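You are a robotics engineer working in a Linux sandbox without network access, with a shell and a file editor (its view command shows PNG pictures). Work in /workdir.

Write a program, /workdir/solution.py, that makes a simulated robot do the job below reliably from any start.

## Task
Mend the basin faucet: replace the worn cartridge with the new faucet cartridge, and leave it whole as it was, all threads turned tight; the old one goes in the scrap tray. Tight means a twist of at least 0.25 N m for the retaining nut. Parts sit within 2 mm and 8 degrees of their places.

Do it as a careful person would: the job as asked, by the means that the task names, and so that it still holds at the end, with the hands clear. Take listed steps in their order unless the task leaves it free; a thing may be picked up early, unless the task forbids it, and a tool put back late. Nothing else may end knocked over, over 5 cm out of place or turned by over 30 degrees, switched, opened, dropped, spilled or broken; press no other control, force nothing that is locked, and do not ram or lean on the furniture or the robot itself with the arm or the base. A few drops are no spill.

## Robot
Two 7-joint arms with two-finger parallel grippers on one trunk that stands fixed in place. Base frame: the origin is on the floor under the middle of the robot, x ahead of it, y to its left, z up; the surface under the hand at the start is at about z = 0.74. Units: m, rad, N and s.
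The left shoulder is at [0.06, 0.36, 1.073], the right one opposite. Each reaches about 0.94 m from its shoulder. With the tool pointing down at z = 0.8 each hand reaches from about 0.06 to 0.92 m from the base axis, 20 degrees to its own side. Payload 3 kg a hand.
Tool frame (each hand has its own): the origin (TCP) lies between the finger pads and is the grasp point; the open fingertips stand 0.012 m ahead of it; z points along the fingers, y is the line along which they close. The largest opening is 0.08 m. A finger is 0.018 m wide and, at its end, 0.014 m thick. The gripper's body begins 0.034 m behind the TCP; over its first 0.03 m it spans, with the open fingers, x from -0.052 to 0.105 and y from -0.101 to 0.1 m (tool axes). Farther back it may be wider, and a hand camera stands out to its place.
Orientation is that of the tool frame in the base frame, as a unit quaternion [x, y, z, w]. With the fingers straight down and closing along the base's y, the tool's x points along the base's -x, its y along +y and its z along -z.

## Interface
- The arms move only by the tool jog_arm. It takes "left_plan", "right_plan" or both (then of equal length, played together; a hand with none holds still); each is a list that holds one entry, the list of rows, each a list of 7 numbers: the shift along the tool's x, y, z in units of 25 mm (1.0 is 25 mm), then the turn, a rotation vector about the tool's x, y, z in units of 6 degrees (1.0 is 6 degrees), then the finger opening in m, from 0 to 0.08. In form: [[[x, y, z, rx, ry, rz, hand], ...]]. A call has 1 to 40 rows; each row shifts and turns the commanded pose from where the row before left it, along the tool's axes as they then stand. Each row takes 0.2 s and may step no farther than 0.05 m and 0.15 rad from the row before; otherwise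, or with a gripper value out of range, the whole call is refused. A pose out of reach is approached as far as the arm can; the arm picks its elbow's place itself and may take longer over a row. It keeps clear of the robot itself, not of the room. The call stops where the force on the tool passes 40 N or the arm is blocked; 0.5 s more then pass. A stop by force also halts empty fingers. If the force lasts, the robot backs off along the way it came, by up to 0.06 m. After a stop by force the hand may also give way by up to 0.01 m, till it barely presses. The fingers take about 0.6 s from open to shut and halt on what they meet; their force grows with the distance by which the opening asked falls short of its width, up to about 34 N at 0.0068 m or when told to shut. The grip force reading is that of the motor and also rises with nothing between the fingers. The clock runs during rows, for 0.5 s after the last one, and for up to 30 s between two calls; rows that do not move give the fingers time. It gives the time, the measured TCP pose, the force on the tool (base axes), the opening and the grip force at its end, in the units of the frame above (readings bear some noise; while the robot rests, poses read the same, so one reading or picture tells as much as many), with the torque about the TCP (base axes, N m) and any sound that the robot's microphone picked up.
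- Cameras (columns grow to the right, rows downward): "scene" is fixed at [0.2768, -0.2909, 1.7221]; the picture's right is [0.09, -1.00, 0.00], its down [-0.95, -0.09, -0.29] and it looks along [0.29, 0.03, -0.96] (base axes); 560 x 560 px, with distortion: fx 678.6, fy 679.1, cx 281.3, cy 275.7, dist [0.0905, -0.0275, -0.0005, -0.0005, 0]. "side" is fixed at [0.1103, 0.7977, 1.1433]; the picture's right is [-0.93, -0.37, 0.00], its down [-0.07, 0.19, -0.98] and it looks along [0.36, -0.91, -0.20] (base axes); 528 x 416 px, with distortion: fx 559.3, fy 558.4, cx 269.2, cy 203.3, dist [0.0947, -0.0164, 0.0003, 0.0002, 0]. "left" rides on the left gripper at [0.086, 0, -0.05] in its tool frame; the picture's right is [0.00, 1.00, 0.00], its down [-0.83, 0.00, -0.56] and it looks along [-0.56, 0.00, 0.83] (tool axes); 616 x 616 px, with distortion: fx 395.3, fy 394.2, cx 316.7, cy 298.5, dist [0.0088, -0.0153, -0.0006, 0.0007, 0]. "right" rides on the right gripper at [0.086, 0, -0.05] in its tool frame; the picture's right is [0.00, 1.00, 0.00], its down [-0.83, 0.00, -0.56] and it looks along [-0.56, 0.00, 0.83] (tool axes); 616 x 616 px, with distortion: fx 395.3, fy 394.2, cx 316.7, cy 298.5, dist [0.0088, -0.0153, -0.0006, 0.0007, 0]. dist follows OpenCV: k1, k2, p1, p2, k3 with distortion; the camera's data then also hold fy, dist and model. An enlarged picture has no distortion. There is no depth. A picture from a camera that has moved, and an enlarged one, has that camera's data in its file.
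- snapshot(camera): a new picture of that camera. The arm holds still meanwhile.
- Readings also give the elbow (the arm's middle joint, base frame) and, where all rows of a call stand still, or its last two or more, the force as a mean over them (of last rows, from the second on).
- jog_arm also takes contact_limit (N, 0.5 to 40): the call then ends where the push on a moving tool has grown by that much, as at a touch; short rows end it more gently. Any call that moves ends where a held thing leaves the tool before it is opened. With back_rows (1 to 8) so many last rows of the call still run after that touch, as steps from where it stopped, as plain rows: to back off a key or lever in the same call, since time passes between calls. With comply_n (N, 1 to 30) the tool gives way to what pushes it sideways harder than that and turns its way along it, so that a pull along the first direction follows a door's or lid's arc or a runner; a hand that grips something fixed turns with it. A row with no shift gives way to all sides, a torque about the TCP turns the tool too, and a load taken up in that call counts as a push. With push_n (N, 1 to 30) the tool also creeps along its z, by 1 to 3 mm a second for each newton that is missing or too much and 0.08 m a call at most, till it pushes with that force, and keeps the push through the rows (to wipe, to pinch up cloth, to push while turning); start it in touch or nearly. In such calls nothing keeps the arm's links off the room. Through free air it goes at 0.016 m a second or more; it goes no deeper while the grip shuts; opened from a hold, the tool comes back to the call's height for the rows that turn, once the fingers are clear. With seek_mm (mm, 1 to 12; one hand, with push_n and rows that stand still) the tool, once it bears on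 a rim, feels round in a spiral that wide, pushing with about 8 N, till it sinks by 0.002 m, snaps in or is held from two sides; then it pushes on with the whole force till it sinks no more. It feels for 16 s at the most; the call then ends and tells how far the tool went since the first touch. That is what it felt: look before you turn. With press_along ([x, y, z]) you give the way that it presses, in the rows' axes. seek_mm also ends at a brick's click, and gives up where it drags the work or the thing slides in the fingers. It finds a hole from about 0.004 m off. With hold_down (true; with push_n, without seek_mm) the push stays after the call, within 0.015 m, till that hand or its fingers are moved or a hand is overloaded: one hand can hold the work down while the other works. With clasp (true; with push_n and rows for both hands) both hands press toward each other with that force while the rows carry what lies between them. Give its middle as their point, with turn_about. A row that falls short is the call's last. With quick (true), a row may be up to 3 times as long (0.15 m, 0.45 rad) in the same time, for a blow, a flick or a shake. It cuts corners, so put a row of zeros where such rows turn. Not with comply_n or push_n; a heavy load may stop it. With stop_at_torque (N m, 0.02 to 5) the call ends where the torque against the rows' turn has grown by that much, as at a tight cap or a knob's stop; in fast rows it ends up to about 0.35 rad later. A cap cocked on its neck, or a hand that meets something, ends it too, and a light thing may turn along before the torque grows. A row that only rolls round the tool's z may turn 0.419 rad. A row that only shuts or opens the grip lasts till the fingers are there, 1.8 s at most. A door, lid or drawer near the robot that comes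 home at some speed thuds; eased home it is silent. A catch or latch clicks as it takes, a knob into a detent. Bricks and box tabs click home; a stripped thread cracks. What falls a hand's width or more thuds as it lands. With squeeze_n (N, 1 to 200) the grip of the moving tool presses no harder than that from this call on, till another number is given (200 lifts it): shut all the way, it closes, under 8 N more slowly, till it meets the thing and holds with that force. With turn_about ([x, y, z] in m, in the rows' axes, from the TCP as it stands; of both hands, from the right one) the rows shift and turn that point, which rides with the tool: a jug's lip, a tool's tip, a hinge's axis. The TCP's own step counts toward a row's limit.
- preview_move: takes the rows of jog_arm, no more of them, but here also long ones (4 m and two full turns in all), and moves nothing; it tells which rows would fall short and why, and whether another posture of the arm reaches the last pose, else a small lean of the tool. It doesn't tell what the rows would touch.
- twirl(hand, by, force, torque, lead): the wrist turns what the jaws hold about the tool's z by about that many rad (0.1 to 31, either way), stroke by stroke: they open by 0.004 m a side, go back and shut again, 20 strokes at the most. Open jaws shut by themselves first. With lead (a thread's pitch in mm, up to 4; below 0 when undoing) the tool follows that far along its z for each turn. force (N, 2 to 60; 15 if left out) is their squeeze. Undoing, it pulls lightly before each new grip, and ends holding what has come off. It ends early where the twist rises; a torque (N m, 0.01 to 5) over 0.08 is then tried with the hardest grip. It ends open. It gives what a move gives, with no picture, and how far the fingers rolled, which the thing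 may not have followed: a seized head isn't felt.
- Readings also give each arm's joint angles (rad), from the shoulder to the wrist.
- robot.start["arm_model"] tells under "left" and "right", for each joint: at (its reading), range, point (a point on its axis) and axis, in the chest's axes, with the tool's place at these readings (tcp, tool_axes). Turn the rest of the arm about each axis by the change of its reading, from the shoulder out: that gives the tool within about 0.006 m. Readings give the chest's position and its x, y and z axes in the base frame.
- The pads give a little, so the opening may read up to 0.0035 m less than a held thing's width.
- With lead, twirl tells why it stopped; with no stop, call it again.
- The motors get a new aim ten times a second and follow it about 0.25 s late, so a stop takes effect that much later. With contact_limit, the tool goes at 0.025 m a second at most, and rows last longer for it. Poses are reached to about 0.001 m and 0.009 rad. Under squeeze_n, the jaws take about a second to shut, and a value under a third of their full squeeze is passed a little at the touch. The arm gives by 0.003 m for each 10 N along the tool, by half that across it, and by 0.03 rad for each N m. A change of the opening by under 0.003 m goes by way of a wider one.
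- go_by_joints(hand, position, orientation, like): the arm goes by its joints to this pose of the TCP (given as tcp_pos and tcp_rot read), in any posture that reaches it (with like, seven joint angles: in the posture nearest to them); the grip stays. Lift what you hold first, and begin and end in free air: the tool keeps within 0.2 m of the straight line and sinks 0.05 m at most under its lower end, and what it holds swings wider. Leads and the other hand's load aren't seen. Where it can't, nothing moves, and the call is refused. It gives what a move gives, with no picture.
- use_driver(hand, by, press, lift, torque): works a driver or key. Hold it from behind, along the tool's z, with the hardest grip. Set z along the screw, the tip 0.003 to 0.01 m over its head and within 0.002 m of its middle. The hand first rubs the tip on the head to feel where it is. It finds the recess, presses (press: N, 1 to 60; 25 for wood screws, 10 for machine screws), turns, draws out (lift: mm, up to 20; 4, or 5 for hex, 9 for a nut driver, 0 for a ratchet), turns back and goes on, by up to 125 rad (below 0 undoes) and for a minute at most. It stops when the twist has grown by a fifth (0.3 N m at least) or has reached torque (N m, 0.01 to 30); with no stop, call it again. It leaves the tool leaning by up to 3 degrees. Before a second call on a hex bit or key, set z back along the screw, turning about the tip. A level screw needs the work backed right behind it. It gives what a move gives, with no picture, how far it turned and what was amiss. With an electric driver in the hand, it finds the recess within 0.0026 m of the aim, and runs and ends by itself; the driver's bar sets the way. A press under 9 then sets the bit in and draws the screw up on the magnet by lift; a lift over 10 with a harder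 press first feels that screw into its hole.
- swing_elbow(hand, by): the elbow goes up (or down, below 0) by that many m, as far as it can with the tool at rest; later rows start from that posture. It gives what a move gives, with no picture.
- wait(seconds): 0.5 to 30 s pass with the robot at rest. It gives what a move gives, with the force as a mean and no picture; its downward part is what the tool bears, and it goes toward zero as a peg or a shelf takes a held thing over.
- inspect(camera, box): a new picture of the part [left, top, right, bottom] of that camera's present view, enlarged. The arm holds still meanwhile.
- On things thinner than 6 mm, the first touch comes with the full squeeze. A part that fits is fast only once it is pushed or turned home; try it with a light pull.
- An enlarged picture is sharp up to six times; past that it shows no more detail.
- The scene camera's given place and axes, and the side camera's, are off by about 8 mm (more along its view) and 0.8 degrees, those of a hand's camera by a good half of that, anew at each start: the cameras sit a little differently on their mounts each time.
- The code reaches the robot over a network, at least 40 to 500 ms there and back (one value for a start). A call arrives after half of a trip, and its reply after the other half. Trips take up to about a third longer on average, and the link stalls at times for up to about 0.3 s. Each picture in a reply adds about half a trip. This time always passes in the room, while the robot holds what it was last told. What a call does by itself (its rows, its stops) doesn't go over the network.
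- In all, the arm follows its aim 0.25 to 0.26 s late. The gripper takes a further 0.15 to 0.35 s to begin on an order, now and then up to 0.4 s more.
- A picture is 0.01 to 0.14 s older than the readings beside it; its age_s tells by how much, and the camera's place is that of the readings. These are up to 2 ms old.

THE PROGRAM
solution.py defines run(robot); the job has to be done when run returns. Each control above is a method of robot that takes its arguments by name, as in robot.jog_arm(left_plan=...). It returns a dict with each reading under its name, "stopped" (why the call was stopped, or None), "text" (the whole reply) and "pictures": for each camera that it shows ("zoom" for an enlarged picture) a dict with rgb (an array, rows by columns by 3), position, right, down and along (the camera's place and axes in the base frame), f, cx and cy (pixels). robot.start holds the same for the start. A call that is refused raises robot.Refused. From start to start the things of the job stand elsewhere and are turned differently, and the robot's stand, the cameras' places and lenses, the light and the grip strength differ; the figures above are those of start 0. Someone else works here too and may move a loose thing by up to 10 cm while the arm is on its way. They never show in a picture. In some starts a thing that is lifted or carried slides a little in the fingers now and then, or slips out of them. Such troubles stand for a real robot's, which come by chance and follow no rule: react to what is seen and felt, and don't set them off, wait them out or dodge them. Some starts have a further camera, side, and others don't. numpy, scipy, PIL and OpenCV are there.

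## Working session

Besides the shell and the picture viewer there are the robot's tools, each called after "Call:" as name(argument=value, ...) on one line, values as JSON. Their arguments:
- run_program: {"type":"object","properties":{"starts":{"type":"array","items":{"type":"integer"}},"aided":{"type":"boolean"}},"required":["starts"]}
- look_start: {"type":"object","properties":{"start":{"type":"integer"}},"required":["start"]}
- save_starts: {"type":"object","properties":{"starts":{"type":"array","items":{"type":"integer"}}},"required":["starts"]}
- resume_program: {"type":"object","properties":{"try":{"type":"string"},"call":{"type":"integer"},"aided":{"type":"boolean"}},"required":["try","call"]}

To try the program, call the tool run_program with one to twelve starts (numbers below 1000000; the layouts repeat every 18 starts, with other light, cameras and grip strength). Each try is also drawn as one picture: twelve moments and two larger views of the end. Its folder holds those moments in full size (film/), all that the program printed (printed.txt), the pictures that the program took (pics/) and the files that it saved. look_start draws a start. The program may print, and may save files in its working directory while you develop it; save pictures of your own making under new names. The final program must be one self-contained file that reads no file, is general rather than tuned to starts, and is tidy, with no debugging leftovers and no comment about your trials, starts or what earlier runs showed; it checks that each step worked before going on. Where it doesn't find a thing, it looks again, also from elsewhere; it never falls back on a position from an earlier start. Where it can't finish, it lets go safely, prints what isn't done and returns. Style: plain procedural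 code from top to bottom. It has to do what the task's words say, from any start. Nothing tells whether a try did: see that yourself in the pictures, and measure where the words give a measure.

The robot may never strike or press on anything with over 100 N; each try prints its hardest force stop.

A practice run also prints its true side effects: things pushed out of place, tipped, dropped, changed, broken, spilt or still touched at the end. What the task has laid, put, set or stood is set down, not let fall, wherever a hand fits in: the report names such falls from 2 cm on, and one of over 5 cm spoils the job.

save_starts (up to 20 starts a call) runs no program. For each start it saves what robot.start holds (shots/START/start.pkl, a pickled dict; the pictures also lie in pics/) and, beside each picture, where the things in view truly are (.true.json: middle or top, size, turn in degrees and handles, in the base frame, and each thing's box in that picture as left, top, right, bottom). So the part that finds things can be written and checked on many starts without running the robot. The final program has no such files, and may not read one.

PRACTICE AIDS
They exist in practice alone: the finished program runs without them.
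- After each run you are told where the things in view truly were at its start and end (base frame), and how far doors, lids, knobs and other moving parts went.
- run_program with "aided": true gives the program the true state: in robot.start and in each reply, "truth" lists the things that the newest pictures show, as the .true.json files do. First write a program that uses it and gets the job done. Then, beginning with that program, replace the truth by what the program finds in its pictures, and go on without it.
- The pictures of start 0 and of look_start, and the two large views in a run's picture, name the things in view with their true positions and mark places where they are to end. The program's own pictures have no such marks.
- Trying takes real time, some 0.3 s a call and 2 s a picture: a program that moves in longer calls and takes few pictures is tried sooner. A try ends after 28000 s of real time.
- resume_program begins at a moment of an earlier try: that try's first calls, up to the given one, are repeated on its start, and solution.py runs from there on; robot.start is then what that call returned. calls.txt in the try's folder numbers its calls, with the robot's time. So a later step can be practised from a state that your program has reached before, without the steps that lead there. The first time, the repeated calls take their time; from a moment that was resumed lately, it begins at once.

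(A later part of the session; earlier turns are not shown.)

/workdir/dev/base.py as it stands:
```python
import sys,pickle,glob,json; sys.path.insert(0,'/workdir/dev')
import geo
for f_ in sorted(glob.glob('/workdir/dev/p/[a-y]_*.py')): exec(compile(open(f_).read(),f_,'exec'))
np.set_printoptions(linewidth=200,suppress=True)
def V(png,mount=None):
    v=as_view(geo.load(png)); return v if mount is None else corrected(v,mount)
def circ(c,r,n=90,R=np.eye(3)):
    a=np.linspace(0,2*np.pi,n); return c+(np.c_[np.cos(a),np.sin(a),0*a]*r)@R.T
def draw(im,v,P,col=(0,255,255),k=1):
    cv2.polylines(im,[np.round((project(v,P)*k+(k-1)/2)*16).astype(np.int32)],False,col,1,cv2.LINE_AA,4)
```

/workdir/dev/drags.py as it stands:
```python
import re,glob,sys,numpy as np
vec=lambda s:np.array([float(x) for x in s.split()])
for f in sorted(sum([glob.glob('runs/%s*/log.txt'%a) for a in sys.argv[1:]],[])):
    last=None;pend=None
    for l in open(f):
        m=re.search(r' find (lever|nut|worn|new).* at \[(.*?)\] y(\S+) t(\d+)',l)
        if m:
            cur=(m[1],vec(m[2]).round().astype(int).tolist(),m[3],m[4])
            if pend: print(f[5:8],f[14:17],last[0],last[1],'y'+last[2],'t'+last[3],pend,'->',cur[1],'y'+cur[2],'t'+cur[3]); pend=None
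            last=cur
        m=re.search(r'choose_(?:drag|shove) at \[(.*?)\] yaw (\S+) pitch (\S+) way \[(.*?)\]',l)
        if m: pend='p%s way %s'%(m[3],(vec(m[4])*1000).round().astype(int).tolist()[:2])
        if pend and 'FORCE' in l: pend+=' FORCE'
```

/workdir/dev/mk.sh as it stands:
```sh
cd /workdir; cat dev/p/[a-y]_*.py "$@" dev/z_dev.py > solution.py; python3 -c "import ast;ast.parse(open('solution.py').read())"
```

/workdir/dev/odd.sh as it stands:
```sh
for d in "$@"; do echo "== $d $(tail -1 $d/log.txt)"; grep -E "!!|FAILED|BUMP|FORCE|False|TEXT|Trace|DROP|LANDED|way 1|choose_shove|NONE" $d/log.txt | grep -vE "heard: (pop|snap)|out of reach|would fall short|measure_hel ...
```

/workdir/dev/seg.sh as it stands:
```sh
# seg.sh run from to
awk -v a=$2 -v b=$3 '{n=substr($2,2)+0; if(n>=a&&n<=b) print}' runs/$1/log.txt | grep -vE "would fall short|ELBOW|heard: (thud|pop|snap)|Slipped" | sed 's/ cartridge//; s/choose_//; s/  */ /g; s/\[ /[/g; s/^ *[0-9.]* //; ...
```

Call:
run_program(starts=[348,349,350,351,352,353,354,355,356,361], aided=true)

```text
start 348: the program ran to its end; ended at 1205 s after 562 calls; force stops 0; side effects: none; picture: runs/057_start348/film.png
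truly, at the start (base frame, m): faucet cartridge middle [0.405, -0.22, 0.773], turned 171.0 degrees; retaining nut middle [0.54, -0.32, 0.839], turned -90.0 degrees; faucet lever middle [0.509, -0.32, 0.88], turned -90.0 degrees; worn cartridge middle [0.538, -0.32, 0.843], turned -90.0 degrees; scrap tray top [0.575, -0.13, 0.744], turned -87.0 degrees; number zero tile middle [0.425, 0.017, 0.789], turned -90.0 degrees; number three tile middle [0.425, 0.058, 0.789], turned -90.0 degrees; oak number board middle [0.55, 0.14, 0.757], turned -90.0 degrees; scrap tray middle [0.575, -0.13, 0.757], turned -87.0 degrees; number nine tile middle [0.425, 0.099, 0.789], turned -90.0 degrees; number one tile middle [0.425, 0.14, 0.789], turned -90.0 degrees; number six tile middle [0.425, 0.181, 0.789], turned -90.0 degrees; tile holder middle [0.425, 0.14, 0.754], turned -90.0 degrees; number zero tile middle [0.425, 0.222, 0.789], turned -90.0 degrees; leaflet middle [0.781, -0.284, 0.873], turned -94.0 degrees; number eight tile middle [0.425, 0.263, 0.789], turned -90.0 degrees
truly, at the end (base frame, m): faucet cartridge middle [0.443, -0.262, 0.773], turned -3.0 degrees; retaining nut middle [0.87, -0.811, 0.766], turned -46.0 degrees; faucet lever middle [0.385, -0.42, 0.752], turned -10.0 degrees; worn cartridge middle [0.538, -0.32, 0.843], turned -89.0 degrees; scrap tray top [0.575, -0.13, 0.744], turned -87.0 degrees; scrap tray middle [0.575, -0.13, 0.757], turned -87.0 degrees; leaflet middle [0.781, -0.284, 0.873], turned -94.0 degrees; number zero tile middle [0.425, 0.017, 0.789], turned -90.0 degrees; number six tile middle [0.425, 0.181, 0.789], turned -90.0 degrees; number one tile middle [0.425, 0.14, 0.789], turned -90.0 degrees; number zero tile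 middle [0.425, 0.222, 0.789], turned -90.0 degrees; number three tile middle [0.425, 0.058, 0.789], turned -90.0 degrees; number nine tile middle [0.425, 0.099, 0.789], turned -90.0 degrees; number eight tile middle [0.425, 0.263, 0.789], turned -90.0 degrees; tile holder middle [0.425, 0.14, 0.754], turned -90.0 degrees

start 349: the program ran to its end; ended at 1089 s after 829 calls; force stops 0; side effects: none; picture: runs/057_start349/film.png
truly, at the start (base frame, m): faucet cartridge middle [0.72, -0.043, 0.773], turned 144.0 degrees; retaining nut middle [0.74, -0.32, 0.839], turned -90.0 degrees; faucet lever middle [0.709, -0.32, 0.88], turned -90.0 degrees; worn cartridge middle [0.738, -0.32, 0.843], turned -90.0 degrees; scrap tray top [0.607, -0.226, 0.744], turned 84.0 degrees; number three tile middle [0.625, 0.058, 0.789], turned -90.0 degrees; number nine tile middle [0.625, 0.099, 0.789], turned -90.0 degrees; number zero tile middle [0.625, 0.017, 0.789], turned -90.0 degrees; number one tile middle [0.625, 0.14, 0.789], turned -90.0 degrees; number six tile middle [0.625, 0.181, 0.789], turned -90.0 degrees; number zero tile middle [0.625, 0.222, 0.789], turned -90.0 degrees; tile holder middle [0.625, 0.14, 0.754], turned -90.0 degrees; number eight tile middle [0.625, 0.263, 0.789], turned -90.0 degrees; measuring jug middle [0.32, -0.773, 1.02], turned 180.0 degrees; oak number board middle [0.75, 0.14, 0.757], turned -90.0 degrees; scrap tray middle [0.607, -0.226, 0.757], turned 84.0 degrees
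truly, at the end (base frame, m): faucet cartridge middle [0.65, -0.054, 0.773], turned -92.0 degrees; retaining nut middle [0.74, -0.045, 0.752], turned 133.0 degrees; faucet lever middle [0.595, -0.052, 0.752], turned 17.0 degrees; worn cartridge middle [0.738, -0.32, 0.843], turned -90.0 degrees; scrap tray top [0.604, -0.228, 0.744], turned 84.0 degrees; number zero tile middle [0.625, 0.017, 0.789], turned -90.0 degrees; number three tile middle [0.625, 0.058, 0.789], turned -90.0 degrees; number nine tile middle [0.625, 0.099, 0.789], turned -90.0 degrees; scrap tray middle [0.604, -0.228, 0.757], turned 84.0 degrees; number one tile middle [0.625, 0.14, 0.789], turned -90.0 degrees; oak number board middle [0.75, 0.14, 0.757], turned -90.0 degrees; tile holder middle [0.625, 0.14, 0.754], turned -90.0 degrees; number six tile middle [0.625, 0.181, 0.789], turned -90.0 degrees; leaflet middle [0.944, -0.338, 0.873], turned -81.0 degrees; number zero tile middle [0.625, 0.222, 0.789], turned -90.0 degrees; number eight tile middle [0.625, 0.263, 0.789], turned -90.0 degrees

start 350: the program ran to its end; ended at 899 s after 576 calls; force stops 0; side effects: tap nut on the floor; picture: runs/057_start350/film.png
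truly, at the start (base frame, m): faucet cartridge middle [0.426, -0.355, 0.773], turned 138.0 degrees; retaining nut middle [0.59, -0.32, 0.839], turned -90.0 degrees; faucet lever middle [0.559, -0.32, 0.88], turned -90.0 degrees; worn cartridge middle [0.588, -0.32, 0.843], turned -90.0 degrees; scrap tray top [0.625, -0.13, 0.744], turned -87.0 degrees; number zero tile middle [0.475, 0.017, 0.789], turned -90.0 degrees; number three tile middle [0.475, 0.058, 0.789], turned -90.0 degrees; number nine tile middle [0.475, 0.099, 0.789], turned -90.0 degrees; number one tile middle [0.475, 0.14, 0.789], turned -90.0 degrees; number six tile middle [0.475, 0.181, 0.789], turned -90.0 degrees; tile holder middle [0.475, 0.14, 0.754], turned -90.0 degrees; scrap tray middle [0.625, -0.13, 0.757], turned -87.0 degrees; measuring jug middle [0.17, -0.773, 1.02], turned 180.0 degrees; number zero tile middle [0.475, 0.222, 0.789], turned -90.0 degrees; oak number board middle [0.6, 0.14, 0.757], turned -90.0 degrees; number eight tile middle [0.475, 0.263, 0.789], turned -90.0 degrees
truly, at the end (base frame, m): faucet cartridge middle [0.521, -0.259, 0.773], turned 95.0 degrees; retaining nut middle [0.031, -0.288, 0.012], turned 39.0 degrees; faucet lever middle [0.439, -0.634, 0.757], turned -169.0 degrees; worn cartridge middle [0.589, -0.32, 0.843], turned -89.0 degrees; scrap tray top [0.627, -0.13, 0.744], turned -87.0 degrees; scrap tray middle [0.627, -0.13, 0.757], turned -87.0 degrees; leaflet middle [0.818, -0.351, 0.873], turned -94.0 degrees; number zero tile middle [0.475, 0.017, 0.789], turned -90.0 degrees; number three tile middle [0.475, 0.058, 0.789], turned -90.0 degrees; number nine tile middle [0.475, 0.099, 0.789], turned -90.0 degrees; number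 one tile middle [0.475, 0.14, 0.789], turned -90.0 degrees; number six tile middle [0.475, 0.181, 0.789], turned -90.0 degrees; number zero tile middle [0.475, 0.222, 0.789], turned -90.0 degrees; number eight tile middle [0.475, 0.263, 0.789], turned -90.0 degrees

start 351: the program ran to its end; ended at 670 s after 397 calls; force stops 0; side effects: none; picture: runs/057_start351/film.png
truly, at the start (base frame, m): faucet cartridge middle [0.43, -0.19, 0.773], turned -34.0 degrees; retaining nut middle [0.54, -0.32, 0.839], turned -90.0 degrees; faucet lever middle [0.509, -0.32, 0.88], turned -90.0 degrees; worn cartridge middle [0.538, -0.32, 0.843], turned -90.0 degrees; scrap tray top [0.575, -0.13, 0.744], turned -87.0 degrees; number zero tile middle [0.425, 0.017, 0.789], turned -90.0 degrees; number three tile middle [0.425, 0.058, 0.789], turned -90.0 degrees; number nine tile middle [0.425, 0.099, 0.789], turned -90.0 degrees; number one tile middle [0.425, 0.14, 0.789], turned -90.0 degrees; measuring jug middle [0.12, -0.773, 1.02], turned 180.0 degrees; number six tile middle [0.425, 0.181, 0.789], turned -90.0 degrees; scrap tray middle [0.575, -0.13, 0.757], turned -87.0 degrees; tile holder middle [0.425, 0.14, 0.754], turned -90.0 degrees; number zero tile middle [0.425, 0.222, 0.789], turned -90.0 degrees; oak number board middle [0.55, 0.14, 0.757], turned -90.0 degrees
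truly, at the end (base frame, m): faucet cartridge middle [0.466, -0.393, 0.773], turned -83.0 degrees; retaining nut middle [0.405, -0.149, 0.752], turned 4.0 degrees; faucet lever middle [0.34, -0.487, 0.751], turned 67.0 degrees; worn cartridge middle [0.538, -0.32, 0.843], turned -90.0 degrees; scrap tray top [0.578, -0.129, 0.744], turned -87.0 degrees; leaflet middle [0.789, -0.371, 0.873], turned -94.0 degrees; scrap tray middle [0.578, -0.129, 0.757], turned -87.0 degrees; number nine tile middle [0.425, 0.099, 0.789], turned -90.0 degrees; number one tile middle [0.425, 0.14, 0.789], turned -90.0 degrees; number three tile middle [0.425, 0.058, 0.789], turned -90.0 degrees; number six tile middle [0.425, 0.181, 0.789], turned -90.0 degrees; number zero tile middle [0.425, 0.017, 0.789], turned -90.0 degrees; number zero tile middle [0.425, 0.222, 0.789], turned -90.0 degrees; tile holder middle [0.425, 0.14, 0.754], turned -90.0 degrees

start 352: the program ran to its end; ended at 1639 s after 649 calls; force stops 2, the hardest at 53 N; side effects: pressed on shelving with the arm or base; picture: runs/057_start352/film.png
truly, at the start (base frame, m): faucet cartridge middle [0.383, -0.191, 0.773], turned 162.0 degrees; retaining nut middle [0.54, -0.32, 0.839], turned -90.0 degrees; faucet lever middle [0.509, -0.32, 0.88], turned -90.0 degrees; worn cartridge middle [0.538, -0.32, 0.843], turned -90.0 degrees; scrap tray top [0.534, -0.123, 0.744], turned 48.0 degrees; number zero tile middle [0.425, 0.017, 0.789], turned -90.0 degrees; number three tile middle [0.425, 0.058, 0.789], turned -90.0 degrees; number nine tile middle [0.425, 0.099, 0.789], turned -90.0 degrees; number one tile middle [0.425, 0.14, 0.789], turned -90.0 degrees; number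 six tile middle [0.425, 0.181, 0.789], turned -90.0 degrees; tile holder middle [0.425, 0.14, 0.754], turned -90.0 degrees
truly, at the end (base frame, m): faucet cartridge middle [0.474, -0.403, 0.773], turned -112.0 degrees; retaining nut middle [0.491, -0.554, 0.752], turned -99.0 degrees; faucet lever middle [0.448, -0.32, 0.751], turned -105.0 degrees; worn cartridge middle [0.539, -0.32, 0.843], turned -90.0 degrees; scrap tray top [0.534, -0.123, 0.744], turned 48.0 degrees; leaflet middle [0.79, -0.426, 0.873], turned -94.0 degrees; scrap tray middle [0.534, -0.123, 0.757], turned 48.0 degrees; number nine tile middle [0.425, 0.099, 0.789], turned -90.0 degrees; number three tile middle [0.425, 0.058, 0.789], turned -90.0 degrees; number one tile middle [0.425, 0.14, 0.789], turned -90.0 degrees; number zero tile middle [0.425, 0.017, 0.789], turned -90.0 degrees; number six tile middle [0.425, 0.181, 0.789], turned -90.0 degrees; number zero tile middle [0.425, 0.222, 0.789], turned -90.0 degrees; tile holder middle [0.425, 0.14, 0.754], turned -90.0 degrees; number eight tile middle [0.425, 0.263, 0.789], turned -90.0 degrees

start 353: the program ran to its end; ended at 1274 s after 507 calls; force stops 0; side effects: none; picture: runs/057_start353/film.png
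truly, at the start (base frame, m): faucet cartridge middle [0.496, -0.187, 0.773], turned -179.0 degrees; retaining nut middle [0.64, -0.32, 0.839], turned -90.0 degrees; faucet lever middle [0.609, -0.32, 0.88], turned -90.0 degrees; worn cartridge middle [0.638, -0.32, 0.843], turned -90.0 degrees; scrap tray top [0.675, -0.13, 0.744], turned -87.0 degrees; number zero tile middle [0.525, 0.017, 0.789], turned -90.0 degrees; number three tile middle [0.525, 0.058, 0.789], turned -90.0 degrees; number nine tile middle [0.525, 0.099, 0.789], turned -90.0 degrees; number one tile middle [0.525, 0.14, 0.789], turned -90.0 degrees; scrap tray middle [0.675, -0.13, 0.757], turned -87.0 degrees; number six tile middle [0.525, 0.181, 0.789], turned -90.0 degrees; oak number board middle [0.65, 0.14, 0.757], turned -90.0 degrees; tile holder middle [0.525, 0.14, 0.754], turned -90.0 degrees; measuring jug middle [0.22, -0.773, 1.02], turned 180.0 degrees; number zero tile middle [0.525, 0.222, 0.789], turned -90.0 degrees
truly, at the end (base frame, m): faucet cartridge middle [0.545, -0.137, 0.773], turned 125.0 degrees; retaining nut middle [0.748, -0.498, 0.752], turned 172.0 degrees; faucet lever middle [0.479, -0.21, 0.757], turned 53.0 degrees; worn cartridge middle [0.638, -0.32, 0.843], turned -90.0 degrees; scrap tray top [0.675, -0.13, 0.744], turned -87.0 degrees; scrap tray middle [0.675, -0.13, 0.757], turned -87.0 degrees; number zero tile middle [0.525, 0.017, 0.789], turned -90.0 degrees; number three tile middle [0.525, 0.058, 0.789], turned -90.0 degrees; number nine tile middle [0.525, 0.099, 0.789], turned -90.0 degrees; number one tile middle [0.525, 0.14, 0.789], turned -90.0 degrees; leaflet middle [0.881, -0.367, 0.873], turned -94.0 degrees; oak number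 board middle [0.65, 0.14, 0.757], turned -90.0 degrees; tile holder middle [0.525, 0.14, 0.754], turned -90.0 degrees; number six tile middle [0.525, 0.181, 0.789], turned -90.0 degrees; number zero tile middle [0.525, 0.222, 0.789], turned -90.0 degrees

start 354: the program ran to its end; ended at 1371 s after 792 calls; force stops 0; side effects: none; picture: runs/057_start354/film.png
truly, at the start (base frame, m): faucet cartridge middle [0.424, -0.241, 0.773], turned -109.0 degrees; retaining nut middle [0.54, -0.32, 0.839], turned -90.0 degrees; faucet lever middle [0.509, -0.32, 0.88], turned -90.0 degrees; worn cartridge middle [0.538, -0.32, 0.843], turned -90.0 degrees; scrap tray top [0.477, -0.097, 0.744], turned 10.0 degrees; number zero tile middle [0.425, 0.017, 0.789], turned -90.0 degrees; number three tile middle [0.425, 0.058, 0.789], turned -90.0 degrees; number nine tile middle [0.425, 0.099, 0.789], turned -90.0 degrees; number one tile middle [0.425, 0.14, 0.789], turned -90.0 degrees; oak number board middle [0.55, 0.14, 0.757], turned -90.0 degrees; scrap tray middle [0.477, -0.097, 0.757], turned 10.0 degrees; leaflet middle [0.764, -0.368, 0.873], turned -88.0 degrees; number six tile middle [0.425, 0.181, 0.789], turned -90.0 degrees; tile holder middle [0.425, 0.14, 0.754], turned -90.0 degrees; measuring jug middle [0.12, -0.773, 1.02], turned 180.0 degrees
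truly, at the end (base frame, m): faucet cartridge middle [0.417, -0.429, 0.756], turned -59.0 degrees; retaining nut middle [0.476, -0.275, 0.762], turned -144.0 degrees; faucet lever middle [0.372, -0.186, 0.756], turned -154.0 degrees; worn cartridge middle [0.538, -0.32, 0.843], turned -90.0 degrees; scrap tray top [0.477, -0.097, 0.744], turned 10.0 degrees; leaflet middle [0.764, -0.368, 0.873], turned -88.0 degrees; number six tile middle [0.425, 0.181, 0.789], turned -90.0 degrees; number one tile middle [0.425, 0.14, 0.789], turned -90.0 degrees; number nine tile middle [0.425, 0.099, 0.789], turned -90.0 degrees; number three tile middle [0.425, 0.058, 0.789], turned -90.0 degrees; number zero tile middle [0.425, 0.017, 0.789], turned -90.0 degrees; tile holder middle [0.425, 0.14, 0.754], turned -90.0 degrees; scrap tray middle [0.477, -0.097, 0.757], turned 10.0 degrees

start 355: the program ran to its end; ended at 1590 s after 789 calls; force stops 2, the hardest at 40 N; side effects: none; picture: runs/057_start355/film.png
truly, at the start (base frame, m): faucet cartridge middle [0.402, -0.034, 0.773], turned -76.0 degrees; retaining nut middle [0.59, -0.32, 0.839], turned -90.0 degrees; faucet lever middle [0.559, -0.32, 0.88], turned -90.0 degrees; worn cartridge middle [0.588, -0.32, 0.843], turned -90.0 degrees; scrap tray top [0.553, -0.141, 0.744], turned -97.0 degrees; number zero tile middle [0.475, 0.017, 0.789], turned -90.0 degrees; number three tile middle [0.475, 0.058, 0.789], turned -90.0 degrees; number nine tile middle [0.475, 0.099, 0.789], turned -90.0 degrees; number one tile middle [0.475, 0.14, 0.789], turned -90.0 degrees; number six tile middle [0.475, 0.181, 0.789], turned -90.0 degrees; oak number board middle [0.6, 0.14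, 0.757], turned -90.0 degrees; tile holder middle [0.475, 0.14, 0.754], turned -90.0 degrees; number zero tile middle [0.475, 0.222, 0.789], turned -90.0 degrees; scrap tray middle [0.553, -0.141, 0.757], turned -97.0 degrees; number eight tile middle [0.475, 0.263, 0.789], turned -90.0 degrees; leaflet middle [0.781, -0.242, 0.873], turned -102.0 degrees
truly, at the end (base frame, m): faucet cartridge middle [0.483, -0.265, 0.773], turned -42.0 degrees; retaining nut middle [0.466, -0.583, 0.752], turned 15.0 degrees; faucet lever middle [0.468, -0.512, 0.752], turned 129.0 degrees; worn cartridge middle [0.589, -0.32, 0.843], turned -90.0 degrees; scrap tray top [0.553, -0.141, 0.744], turned -97.0 degrees; scrap tray middle [0.553, -0.141, 0.757], turned -97.0 degrees; leaflet middle [0.822, -0.257, 0.873], turned -91.0 degrees; number zero tile middle [0.475, 0.017, 0.789], turned -90.0 degrees; number six tile middle [0.475, 0.181, 0.789], turned -90.0 degrees; number three tile middle [0.475, 0.058, 0.789], turned -90.0 degrees; number one tile middle [0.475, 0.14, 0.789], turned -90.0 degrees; number zero tile middle [0.475, 0.222, 0.789], turned -90.0 degrees; number nine tile middle [0.475, 0.099, 0.789], turned -90.0 degrees; number eight tile middle [0.475, 0.263, 0.789], turned -90.0 degrees; tile holder middle [0.475, 0.14, 0.754], turned -90.0 degrees

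start 356: the program ran to its end; ended at 897 s after 480 calls; force stops 0; side effects: tap cartridge on the floor; picture: runs/057_start356/film.png
truly, at the start (base frame, m): faucet cartridge middle [0.434, -0.18, 0.773], turned -111.0 degrees; retaining nut middle [0.54, -0.32, 0.839], turned -90.0 degrees; faucet lever middle [0.509, -0.32, 0.88], turned -90.0 degrees; worn cartridge middle [0.538, -0.32, 0.843], turned -90.0 degrees; scrap tray top [0.575, -0.13, 0.744], turned -87.0 degrees; number zero tile middle [0.425, 0.017, 0.789], turned -90.0 degrees; number three tile middle [0.425, 0.058, 0.789], turned -90.0 degrees; number nine tile middle [0.425, 0.099, 0.789], turned -90.0 degrees; number one tile middle [0.425, 0.14, 0.789], turned -90.0 degrees; measuring jug middle [0.12, -0.773, 1.02], turned 180.0 degrees; number six tile middle [0.425, 0.181, 0.789], turned -90.0 degrees; tile holder middle [0.425, 0.14, 0.754], turned -90.0 degrees
truly, at the end (base frame, m): faucet cartridge middle [0.17, -0.402, 0.016], turned -78.0 degrees; retaining nut middle [0.427, -0.086, 0.752], turned 51.0 degrees; faucet lever middle [0.363, -0.232, 0.756], turned -83.0 degrees; worn cartridge middle [0.539, -0.32, 0.843], turned -90.0 degrees; scrap tray top [0.579, -0.128, 0.744], turned -86.0 degrees; leaflet middle [0.786, -0.338, 0.873], turned -93.0 degrees; scrap tray middle [0.579, -0.128, 0.757], turned -86.0 degrees; number nine tile middle [0.425, 0.099, 0.789], turned -90.0 degrees; number three tile middle [0.425, 0.058, 0.789], turned -90.0 degrees; number one tile middle [0.425, 0.14, 0.789], turned -90.0 degrees; number zero tile middle [0.425, 0.017, 0.789], turned -90.0 degrees; number six tile middle [0.425, 0.181, 0.789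], turned -90.0 degrees; number zero tile middle [0.425, 0.222, 0.789], turned -90.0 degrees; tile holder middle [0.425, 0.14, 0.754], turned -90.0 degrees; number eight tile middle [0.425, 0.263, 0.789], turned -90.0 degrees

start 361: the program ran to its end; ended at 1044 s after 554 calls; force stops 0; side effects: tap cartridge was dropped, not set down; tap nut was dropped, not set down; tap lever was dropped, not set down; picture: runs/057_start361/film.png
truly, at the start (base frame, m): faucet cartridge middle [0.685, 0.191, 0.773], turned 175.0 degrees; retaining nut middle [0.75, 0.297, 0.839], turned -45.0 degrees; faucet lever middle [0.728, 0.275, 0.88], turned -45.0 degrees; worn cartridge middle [0.748, 0.296, 0.843], turned -45.0 degrees; scrap tray top [0.64, 0.456, 0.744], turned -42.0 degrees; number zero tile middle [0.43, 0.454, 0.789], turned -45.0 degrees; number three tile middle [0.401, 0.483, 0.789], turned -45.0 degrees; number nine tile middle [0.372, 0.512, 0.789], turned -45.0 degrees; oak number board middle [0.431, 0.629, 0.757], turned -45.0 degrees; tile holder middle [0.343, 0.541, 0.754], turned -45.0 degrees; scrap tray middle [0.64, 0.456, 0.757], turned -42.0 degrees
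truly, at the end (base frame, m): faucet cartridge middle [0.695, 0.296, 0.793], turned -100.0 degrees; retaining nut middle [0.498, -0.415, 0.551], turned -149.0 degrees; faucet lever middle [0.574, 0.272, 0.756], turned -105.0 degrees; worn cartridge middle [0.748, 0.296, 0.843], turned -44.0 degrees; scrap tray top [0.642, 0.459, 0.744], turned -42.0 degrees; leaflet middle [0.931, 0.456, 0.873], turned -44.0 degrees; scrap tray middle [0.642, 0.459, 0.757], turned -42.0 degrees; number zero tile middle [0.43, 0.454, 0.789], turned -45.0 degrees
```

```bash
cd /workdir && sh dev/mk.sh; for d in runs/057_*; do echo "== $d"; grep -E "CYCLE|Trace|FORCE|BUMP" $d/log.txt | sed 's/ cartridge//; s/  */ /g; s/^ *[0-9.]* //; s/CYCLE //' | cut -c1-70 | tr '\n' ';'; echo; done; python dev/drags.py 057
```

```text
== runs/057_start348
#95 glide BUMP : the arm was blocked (forearm on something outside); t;#98 glide BUMP the arm was blocked (forearm on something outside); the;#102 glide BUMP the arm was blocked; the commanded pose is now the mea;#153 LOST lever the lever was not found;#235 glide BUMP : the force on the tool changed by as much as was aske;#238 glide BUMP : the force on the tool changed by as much as was aske;#247 glide BUMP : the force on the tool changed by as much as was aske;#262 OK nut 157 s;#432 OK new 359 s;#491 LOST nut the nut was not found;#560 OK new 58 s;
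== runs/057_start349
#563 LOST lever the fingers can't get at the lever;#658 OK nut 186 s;#684 OK new 12 s;#780 OK nut 100 s;#827 OK new 51 s;
== runs/057_start350
#168 OK lever 243 s;#243 LOST nut the nut was not found;#293 OK new 52 s;#342 glide BUMP : the arm was blocked; the commanded pose is now the m;#346 glide BUMP : the arm was blocked; the commanded pose is now the m;#480 LOST lever the lever was not found;#574 OK new 116 s;
== runs/057_start351
#71 LOST lever the lever was not found;#162 glide BUMP : the arm was blocked (forearm on something outside); ;#190 OK nut 116 s;#224 OK new 25 s;#257 glide BUMP the arm was blocked; the commanded pose is now the mea;#273 glide BUMP : the arm was blocked (forearm on something outside); ;#277 glide BUMP the arm was blocked (forearm on something outside); th;#316 glide BUMP : the arm was blocked (forearm on something outside); ;#319 glide BUMP : the arm was blocked (forearm on something outside); ;#346 OK nut 198 s;#395 OK new 46 s;
== runs/057_start352
#131 FORCE stopped in row 9 (right hand): the force on the tool passed;#186 FORCE stopped in row 10 (right hand): the force on the tool passe;#253 glide BUMP the arm was blocked (forearm on something outside); th;#311 glide BUMP the arm was blocked (forearm on something outside); th;#315 glide BUMP the arm was blocked (forearm on something outside); th;#386 LOST lever the lever was not found;#465 OK nut 126 s;#524 glide BUMP the arm was blocked (forearm on something outside); th;#528 glide BUMP : the arm was blocked (forearm on something outside); ;#576 OK new 177 s;#606 OK nut 18 s;#647 OK new 12 s;
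== runs/057_start353
#207 LOST lever the lever was not found;#294 LOST nut the nut was not found;#348 OK new 114 s;#505 OK new 369 s;
== runs/057_start354
#130 OK lever 155 s;#213 OK nut 85 s;#275 OK new 105 s;#390 OK lever 191 s;#457 LOST nut the fingers can't get at the nut;#758 glide BUMP the arm was blocked (forearm on something outside); th;#762 glide BUMP the arm was blocked (forearm on something outside); th;#772 glide BUMP : the arm was blocked (forearm on something outside); ;#776 glide BUMP the arm was blocked (forearm on something outside); th;#780 glide BUMP the arm was blocked (forearm on something outside); th;#784 glide BUMP the arm was blocked (forearm on something outside); th;#786 LOST new the new cartridge kept bumping into something;
== runs/057_start355
#238 FORCE stopped in row 21 (right hand): the force on the tool passe;#306 OK lever 458 s;#312 FORCE stopped in row 1 (right hand): the force on the tool passed;#377 OK nut 81 s;#412 OK new 30 s;#565 LOST lever the lever was not found;#608 OK nut 43 s;#787 OK new 336 s;
== runs/057_start356
#131 OK lever 204 s;#203 OK nut 42 s;#228 OK new 10 s;#344 OK lever 155 s;#435 OK nut 134 s;#478 LOST new the new cartridge was not found;
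== runs/057_start361
#176 OK lever 220 s;#252 OK nut 101 s;#394 OK new 306 s;#466 OK lever 53 s;#519 LOST nut the nut was not found;#552 OK new 25 s;
057 348 new [96, 17, 18] y-5 t90 p34 way [80, 0] -> [159, 12, 18] y-14 t90
057 348 new [142, 16, 18] y-4 t90 p34 way [57, -57] -> [179, -42, 18] y-13 t90
057 349 lever [-185, -185, 21] y-66 t90 p34 way [-20, 0] -> [-186, -184, 21] y-67 t90
057 349 lever [-186, -184, 21] y-67 t90 p34 way [-20, 0] -> [-188, -183, 21] y-68 t90
057 349 lever [-188, -183, 21] y-68 t90 p34 way [-20, 0] -> [-303, -141, 26] y-136 t176
057 349 nut [42, -49, 0] y-87 t0 p-34 way [-42, -102] -> [38, -50, 20] y-141 t0
057 350 lever [-2, -497, 21] y8 t90 p17 way [0, 35] -> [72, -49, 0] y-75 t0
057 352 lever [65, -59, 1] y8 t0 p0 way [25, -25] -> [64, -59, 0] y8 t0
057 352 lever [64, -59, 0] y8 t0 p0 way [0, 20] -> [65, -43, 0] y-6 t0
057 352 lever [65, -43, 0] y-6 t0 p0 way [39, -39] -> [64, -42, 0] y-6 t0
057 352 lever [64, -42, 0] y-6 t0 p0 way [39, -39] -> [64, -42, 0] y-6 t0
057 352 lever [64, -42, 0] y-6 t0 p0 way [42, 102] FORCE -> [64, -42, 1] y-5 t0
057 352 lever [64, -42, 1] y-5 t0 p0 way [51, 21] -> [63, -43, 0] y-6 t0
057 352 lever [63, -43, 0] y-6 t0 p0 way [39, -39] -> [62, -42, 0] y-7 t0
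057 352 lever [62, -42, 0] y-7 t0 p0 way [42, 102] FORCE -> [62, -43, 0] y-6 t0
057 352 lever [62, -43, 0] y-6 t0 p17 way [0, 20] -> [62, -28, 1] y-20 t0
057 352 lever [62, -28, 1] y-20 t0 p0 way [55, 0] -> [62, -28, 1] y-21 t0
057 352 lever [62, -28, 1] y-21 t0 p17 way [42, 102] -> [61, -29, 1] y-17 t0
057 352 lever [61, -29, 1] y-17 t0 p0 way [55, 0] -> [61, -29, 1] y-17 t0
057 352 lever [61, -29, 1] y-17 t0 p0 way [57, -57] -> [60, -29, 0] y-16 t0
057 352 lever [60, -29, 0] y-16 t0 p0 way [55, 0] -> [61, -29, 0] y-16 t0
057 352 lever [61, -29, 0] y-16 t0 p-17 way [0, 20] -> [64, -14, 0] y-38 t0
057 352 lever [64, -14, 0] y-38 t0 p17 way [42, 102] -> [68, -16, 26] y-33 t176
057 352 lever [68, -16, 26] y-33 t176 p-34 way [0, 20] -> [70, -2, 26] y-25 t176
057 352 lever [70, -2, 26] y-25 t176 p-34 way [-14, 14] -> [79, -61, 0] y-163 t0
057 353 lever [152, -184, 26] y93 t176 p0 way [-51, -21] -> [152, -184, 26] y93 t176
057 353 lever [152, -184, 26] y109 t176 p17 way [-39, -39] -> [115, -204, 26] y71 t176
057 353 new [73, 45, 18] y163 t90 p17 way [0, 110] -> [71, 57, 18] y165 t90
057 353 new [71, 57, 18] y165 t90 p34 way [-42, 102] -> [67, 143, 18] y159 t90
057 354 new [19, -128, 18] y161 t90 p0 way [-110, 0] -> [-61, -123, 18] y135 t90
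057 354 lever [58, 49, 11] y1 t21 p0 way [42, 102] -> [60, 50, 5] y1 t16
057 354 lever [60, 50, 5] y1 t16 p17 way [35, 0] -> [80, 47, -1] y-7 t0
057 354 nut [50, -50, 0] y169 t0 p17 way [-31, -74] -> [61, -51, 0] y-151 t0
057 354 nut [61, -51, 0] y-151 t0 p-17 way [-31, -74] -> [62, -51, 0] y-66 t0
057 354 nut [62, -51, 0] y-66 t0 p-34 way [-31, -74] -> [63, -50, 0] y-102 t0
057 354 nut [63, -50, 0] y-102 t0 p-52 way [-39, -39] -> [69, -46, 0] y-137 t0
057 355 lever [98, 58, 0] y-19 t0 p0 way [13, 32] -> [97, 58, 0] y-18 t0
057 355 lever [97, 58, 0] y-18 t0 p0 way [0, 110] FORCE -> [98, 62, 7] y-21 t21
057 355 lever [98, 62, 7] y-21 t21 p34 way [-31, 74] -> [86, 101, 0] y-31 t0
057 355 nut [77, 45, 0] y-156 t0 p17 way [39, 39] -> [98, 71, 0] y-113 t0
057 355 lever [-147, 137, 26] y163 t176 p17 way [-31, 74] -> [-150, 138, 26] y161 t176
057 355 lever [-150, 138, 26] y161 t176 p17 way [-31, 74] -> [104, 73, 0] y180 t0
057 355 new [99, 85, 18] y-165 t90 p17 way [-21, 51] -> [78, 122, 18] y-154 t90
057 361 lever [88, -172, 26] y-141 t176 p0 way [32, -13] -> [110, -192, 26] y-151 t176
057 361 new [70, -36, 18] y68 t90 p17 way [18, 8] -> [77, -32, 18] y73 t90
057 361 new [77, -32, 18] y73 t90 p17 way [74, 31] -> [149, -16, 18] y55 t90
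057 361 new [149, -16, 18] y55 t90 p34 way [0, 110] -> [128, 70, 18] y67 t90
```

```bash
cd /workdir && for x in "348 30 153" "351 30 71" "353 30 207"; do set -- $x; echo "== $1"; sh dev/seg.sh 057_start$1 $2 $3 125 | grep -vE "check_place True|out of reach"; done; cat dev/pics.py dev/ds.py
```

```text
== 348
#32 find new at [134.6 -98.8 0. ] y-99 t0 ERR [0.5 -0.1 -0.2] y-0.2 T0
#40 measure_held False lever at [85.2 55.2 115.6] y-44 t0 ERR [-0.2 0. -0.9] y-0.3 T0 inhand [0. -0. 5.]
#41 DROP lever from [85. 55. 116.]
#42 LANDED [166. 165. -4.] yaw -102 tilt 175
#51 find lever at [152.4 103.5 25.7] y78 t176 ERR [13.4 61.4 29.2] y-179.4 T175
#53 grip yaw 49 pitch 0 way 0 cost 3.42
#61 set_down [0.136 0.08 0.028] yaw 76 pitch 6
#63 measure_held False lever at [137.2 80.5 51.5] y105 t177 inhand [-0.7 0.2 -5.4]
#70 find lever at [136.1 79.1 25.7] y105 t176 ERR [-15.9 61.5 29.2] y-180.0 T175
#72 grip yaw 75 pitch 0 way 0 cost 3.42
#80 set_down [0.096 -0.192 0.02 ] yaw -94 pitch 0
#83 measure_held False lever at [95.3 -191.5 43.3] y-64 t176 inhand [0. 0.2 -5.7]
#91 find lever at [93.9 -191.9 25.7] y-65 t176 ERR [27.9 -57.5 29.2] y-179.7 T175
#93 grip yaw 25 pitch 34 way 0 cost 2.48
#95 glide BUMP : the arm was blocked (forearm on something outside); the commanded pose is now 
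#98 glide BUMP the arm was blocked (forearm on something outside); the commanded pose is now t
#100 take_loose FAILED
#102 glide BUMP the arm was blocked; the commanded pose is now the measured one
#109 find lever at [94.1 -192.3 25.7] y-65 t176 ERR [27.7 -57.2 29.2] y-179.7 T175
#111 grip yaw 25 pitch 34 way 0 cost 2.88
#120 set_down [0.102 0.137 0.02 ] yaw -4 pitch -57
#122 measure_held False lever at [102.4 137. 65.4] y-105 t89 inhand [2.5 -0.4 1.7]
#153 !! find GiveUp('the lever was not found')
#153 !! bring GiveUp('the lever was not found')
#153 CYCLE LOST lever the lever was not found
== 351
#33 find new at [109.2 -132.3 0. ] y56 t0 ERR [0. 0.9 -0.2] y-0.1 T0
#42 measure_held True lever at [46.7 12.1 139.1] y15 t0 ERR [-0.5 -0.2 -0.4] y0.1 T0 inhand [1.2 -0.4 4.8]
#43 DROP lever from [47. 12. 139.]
#44 LANDED [229. 155. -5.] yaw 157 tilt 176
#49 measure_lever FAILED
#49 find_on_faucet False lever at [0. 0. 124.] y0 t0 ERR [228.7 154.9 128.5] y-156.9 T176
#71 !! find GiveUp('the lever was not found')
#71 !! bring GiveUp('the lever was not found')
#71 CYCLE LOST lever the lever was not found
== 353
#32 find new at [145.1 -131.5 0. ] y-90 t0 ERR [-0.8 -0.2 -0.1] y-0.8 T0
#41 measure_held True lever at [96.5 -11.5 115. ] y21 t1 ERR [-0.2 -0.4 -0.4] y-0.6 T0 inhand [-0.7 -0.3 5.9]
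#42 DROP lever from [97. -11. 115.]
#43 LANDED [191. -114. 1.] yaw 175 tilt 95
#55 find lever at [151.9 -183.5 25.7] y93 t176 ERR [39.4 69.6 24.3] y-82.4 T95
#57 grip yaw 63 pitch 0 way 0 cost 3.42
#62 take_loose FAILED
#66 find lever at [151.7 -183.9 25.7] y93 t176 ERR [39.6 70. 24.3] y-82.2 T95
#68 grip yaw 93 pitch 0 way 0 cost 3.43
#73 take_loose FAILED
#77 find lever at [152.7 -183.3 25.7] y109 t176 ERR [38.6 69.4 24.3] y-66.0 T95
#78 grip yaw -41 pitch 0 way 0 cost 3.42
#83 take_loose FAILED
#88 find lever at [151.7 -183.7 25.7] y93 t176 ERR [39.6 69.8 24.3] y-82.2 T95
#89 grip yaw -87 pitch 6 way 0 cost 3.45
#92 shove at [0.193 -0.166 0.016] yaw 105 pitch 0 way [-0.051 -0.021 0. ] 
#95 take_loose FAILED
#99 find lever at [151.8 -183.9 25.7] y93 t176 ERR [39.5 70. 24.3] y-82.4 T95
#101 grip yaw 63 pitch 0 way 0 cost 3.42
#106 take_loose FAILED
#110 find lever at [151.3 -184.8 25.7] y108 t176 ERR [40. 70.9 24.3] y-67.6 T95
#111 grip yaw -43 pitch 0 way 0 cost 3.42
#116 take_loose FAILED
#120 find lever at [151.7 -183.5 25.7] y104 t176 ERR [39.6 69.6 24.3] y-70.6 T95
#122 grip yaw 104 pitch 0 way 0 cost 3.43
#128 take_loose FAILED
#132 find lever at [152.1 -183.6 25.7] y109 t176 ERR [39.2 69.7 24.3] y-66.0 T95
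#133 grip yaw -71 pitch 6 way 0 cost 3.44
#136 shove at [0.187 -0.153 0.018] yaw -30 pitch 17 way [-0.039 -0.039 0. ] 
#143 take_loose FAILED
#151 find lever at [114.6 -204.4 25.7] y71 t176 ERR [76.7 90.4 24.3] y-104.4 T95
#156 grip yaw 41 pitch 0 way 0 cost 3.42
#161 take_loose FAILED
#167 find lever at [114.5 -204.6 25.7] y71 t176 ERR [76.9 90.6 24.3] y-104.2 T95
#172 grip yaw 11 pitch 0 way 0 cost 3.42
#177 take_loose FAILED
#207 !! find GiveUp('the lever was not found')
#207 !! bring GiveUp('the lever was not found')
#207 CYCLE LOST lever the lever was not found
"""pics.py run a b name [cols] [size]: hand pictures between two calls, with mask and the pose noted after each"""
exec(open('/workdir/dev/ds.py').read())
run,a,b,name=sys.argv[1],int(sys.argv[2]),int(sys.argv[3]),sys.argv[4]
cols=int(sys.argv[5]) if len(sys.argv)>5 else 4; size=int(sys.argv[6]) if len(sys.argv)>6 else 390
S,J=load_run('runs/'+run); S=[s for s in S if s.cam==J['hand']]; ims=[]
for k,s in enumerate(S):
    if not a<=s.i<=b: continue
    job=job_of(J,s); it=part_of(job,name); v=screened(job,s.view,it)
    pos,ax=S[min(k+1,len(S)-1)].state['things'][name]
    im=show(s.view,shade(job,s.view,it.colour)*(v.hidden==0),placed(it.solids,pos,ax))
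    im=cv2.resize(im,(size,size),interpolation=cv2.INTER_AREA); cv2.putText(im,str(s.i),(5,20),0,0.6,(255,255,255),2); ims.append(im)
print(len(ims)); sheet(ims[:12],cols)
exec(open('/workdir/dev/base.py').read())
NAMES={"lever":"faucet lever","nut":"retaining nut","new cartridge":"faucet cartridge","worn cartridge":"worn cartridge","scrap tray":"scrap tray"}
def truth(r,name):
    for t in r.get('truth',[]):
        if t['name']==NAMES[name] and 'centre' in t:
            axes=turned(UP*np.radians(t['yaw']-(0 if name=='scrap tray' else 90)))
            off={"lever":[0.031,0,0.0157],"nut":[0,0,0.012],"scrap tray":[0,0,0.0175]}.get(name,[0.0015,0,0.033])
            return np.array(t['centre'])-axes@off,axes,t['tilt']
def load_run(run):
    C,J=pickle.load(open(run+'/calls.pkl','rb')); out=[]
    for i,(n,kw,r,st) in enumerate(C):
        for c,p in (r.get('pictures') or {}).items():
            if n in('snapshot','inspect'):
                p=dict(p); p['rgb']=cv2.imdecode(p['rgb'],1); v=as_view(p)
                if kw.get('camera')==J['hand']: v=corrected(v,J['mount'])
                out.append(SimpleNamespace(i=i+1,cam=kw.get('camera'),kind=n,view=v,reply=r,state=st))
    return out,J
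def job_of(J,s):
    job=SimpleNamespace(**J); fa=J['faucet']; make_things(job); job.faucet=fa; job.last=s.state['last']; job.held=None
    job.robot=SimpleNamespace(snapshot=lambda camera:None)
    half = reading(job, "grip_width") / 2
    fingers = [block((-x, x), (side * (half + inner), side * (half + outer)), zs) for side in (-1, 1)
               for x, inner, outer, zs in ((0.0105, 0, 0.017, (-0.034, 0.0135)), (0.016, 0.005, 0.045, (-0.05, -0.008)))]
    s.view.hidden = shadow(s.view,placed(fingers, *tool_pose(job)))
    for it in job.parts+[job.tray]: it.position,it.axes=s.state['things'][it.name]
    job.held=part_of(job,s.state['held']) if s.state['held'] else None; job.in_hand=s.state['in_hand']
    return job
def part_of(job,name): return [p for p in job.parts+[job.tray] if p.name==name][0]
def show(view,mask,solids,screens=(),k=1):
    im=view.rgb[:,:,::-1].copy(); im=np.uint8(255*(im/255.)**0.7)
    if mask is not None:
        cs,_=cv2.findContours(np.uint8(mask>0.5),cv2.RETR_LIST,cv2.CHAIN_APPROX_NONE); cv2.drawContours(im,cs,-1,(255,0,255),1)
    for sol,col in ((solids,(0,255,255)),(screens,(255,255,0))):
        for q in sol: cv2.polylines(im,[cv2.convexHull(np.int32(project(view,q)*16))],True,col,1,cv2.LINE_AA,4)
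    return im
def sheet(ims,cols,path='/tmp/m.png'):
    ims=list(ims)
    while len(ims)%cols: ims.append(ims[0]*0)
    cv2.imwrite(path,np.vstack([np.hstack(ims[i:i+cols]) for i in range(0,len(ims),cols)]))
```

```bash
cd /workdir && python dev/pics.py 057_start348 118 153 lever 4 300; cp /tmp/m.png /tmp/a.png; python dev/pics.py 057_start353 50 66 lever 4 300;  cp /tmp/m.png /tmp/b.png; python dev/pics.py 057_start351 50 71 lever 4 300; python - <<'E'
import cv2,numpy as np
a,b,c=[cv2.imread('/tmp/%s.png'%n) for n in 'abm']
cv2.imwrite('/tmp/m.png',np.vstack([a[:600],b[:300],c[:600]]))
E
cat dev/p/b_cam.py | sed -n '60,163p'
```

```text
18
8
10
        options = []
        for squash in (0.85, 0.5):
            around = (one + other) / 2 + (other - one) * (1.3 * ring.real + squash * 1j * ring.imag)
            grounds = [sample(tint, np.c_[around.real, around.imag]) for tint in (red, blue)]
            contrast = min(sample(red, reds[i]) - np.percentile(grounds[0], 90),
                           sample(blue, blues[j]) - np.percentile(grounds[1], 90))
            options.append((contrast - 0.3 * np.std(grounds, axis=1).sum(), *np.percentile(grounds, 75, axis=1)))
        clearness, red_ground, blue_ground = max(options)
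        clearness -= 0.5 * np.linalg.norm(np.cross(sample(smooth, reds[i]) - sample(smooth, blues[j]), RED_LESS_BLUE))
        if clearness > 0.06 and in_picture(view, np.array([reds[i], blues[j]])).all():
            pairs.append((clearness, dot_marks(blob_shape(red - red_ground, reds[i], radius),
                                               blob_shape(blue - blue_ground, blues[j], radius))))
    return [marks for _, marks in sorted(pairs, key=lambda pair: -pair[0])]


def dot_marks(red, blue):
    """Seven lengths in pixels: the middle of two dots, the way from blue to red, their flattening and their size."""
    spread = (red[1] + blue[1]) / 2
    root = np.sqrt(max(np.linalg.det(spread), 1e-9))
    (wide, skew), (_, high) = 2 * (spread + root * np.eye(2)) / np.sqrt(np.trace(spread) + 2 * root)
    return np.r_[(red[0] + blue[0]) / 2, red[0] - blue[0], (wide - high) / 2, skew, (wide + high) / 2]


def are_dots(marks, scale):
    """Whether sharply seen marks have the dots' size and spacing, unlike a gleam of red and blue on the chrome."""
    shape = marks[6] * np.eye(2) + [[marks[4], marks[5]], [marks[5], -marks[4]]]
    size = (marks[6] + np.hypot(*marks[4:6])) / scale / DOT_RADIUS
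    spacing = np.linalg.norm(np.linalg.pinv(shape) @ marks[2:4]) * DOT_RADIUS / DOT_GAP
    return 0.7 < size < 1.4 and abs(spacing - 1) < 0.07


def dot_pixels(marks):
    return marks[:2] + [[0.5], [-0.5]] * marks[2:4]


def sample(image, pixels):
    pixels = np.asarray(pixels, np.float32)
    flat = pixels.reshape(-1, 1, 2)
    values = [cv2.remap(image, flat[i:i + 30000], None, cv2.INTER_LINEAR, borderMode=cv2.BORDER_REPLICATE)
              for i in range(0, len(flat), 30000)]
    return np.concatenate(values).reshape(pixels.shape[:-1] + image.shape[2:])


def blob_shape(tint, pixel, radius):
    """The middle of the blob at that pixel, and its spread."""
    offsets = lattice(*[np.linspace(-1.5, 1.5, 61) * radius] * 2, [0])[:, :2]
    offsets = offsets[np.linalg.norm(offsets, axis=1) <= 1.5 * radius]
    middle = np.array(pixel, float)
    for _ in range(4):
        values = sample(tint, middle + offsets)
        weights = np.clip(values / max(np.percentile(values, 92), 1e-3), 0.3, 0.7) - 0.3 + 1e-9
        middle = middle + weights @ offsets / weights.sum()
    return middle, np.cov(offsets.T, aweights=weights)


def look(job, point=None, reach=0.06):
    """A view through the working hand's camera; with a point, an enlarged one of what lies round it."""
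    view = corrected(as_view(job.robot.snapshot(camera=job.hand)["pictures"][job.hand]), job.mount)
    if point is not None:
        view = corrected(enlarge(job, job.hand, view, point, reach), job.mount)
    half = reading(job, "grip_width") / 2
    fingers = [block((-x, x), (side * (half + inner), side * (half + outer)), zs) for side in (-1, 1)
               for x, inner, outer, zs in ((0.0105, 0, 0.017, (-0.034, 0.0135)), (0.016, 0.005, 0.045, (-0.05, -0.008)))]
    view.hidden = shadow(view, placed(fingers, *tool_pose(job)))
    return view


def shadow(view, solids):
    """The pixels that the solids cover."""
    mask = np.zeros(view.rgb.shape[:2], np.uint8)
    for solid in solids:
        cv2.fillConvexPoly(mask, cv2.convexHull(np.int32(np.clip(project(view, solid), -20000, 20000))), 1)
    return cv2.dilate(mask, np.ones((5, 5)))


def enlarge(job, camera, view, point, reach):
    size = np.array(view.rgb.shape[1::-1])
    half = int(np.clip(reach * scale_at(view, point), 45, size.min() // 2))
    u, v = np.clip(project(view, point), half, size - half).astype(int).tolist()
    return as_view(job.robot.inspect(camera=camera, box=[u - half, v - half, u + half, v + half])["pictures"]["zoom"])


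def tints(view):
    """Redness and blueness of each pixel, whatever its brightness."""
    logs = np.log(cv2.GaussianBlur(view.rgb.astype(np.float32), (0, 0), 0.8) + 6)
    return logs[..., [0, 2]] - logs[..., [1]]


def shade(job, view, colour):
    """How surely each pixel has that colour, from 0 to 1."""
    if colour == "other":
        return 1 - np.maximum(shade(job, view, "table"), shade(job, view, "red"))
    red, blue = np.moveaxis(tints(view) - job.table_tint, 2, 0)
    glare = view.rgb[..., 0] > 240
    excess = {"table": [(0.11 - np.hypot(red, blue)) * 3],
              "red": [red - 0.52, blue + 0.16],
              "blue": [blue - 0.6 * red - 0.24],
              "brass": [-blue - 0.3 * ~glare, red + 0.05, 0.62 - red],
              "brown": [(red - blue - 0.2) * 3, (0.115 - 0.25 * red - blue) * 3, (blue + 0.19 + 0.3 * red) * 2]}[colour]
    return np.float32(np.clip(0.5 + np.min(excess, axis=0) / 0.24, 0, 1))


def in_picture(view, pixels):
    return ((pixels > 2) & (pixels < np.array(view.rgb.shape[1::-1]) - 3)).all(-1)
```

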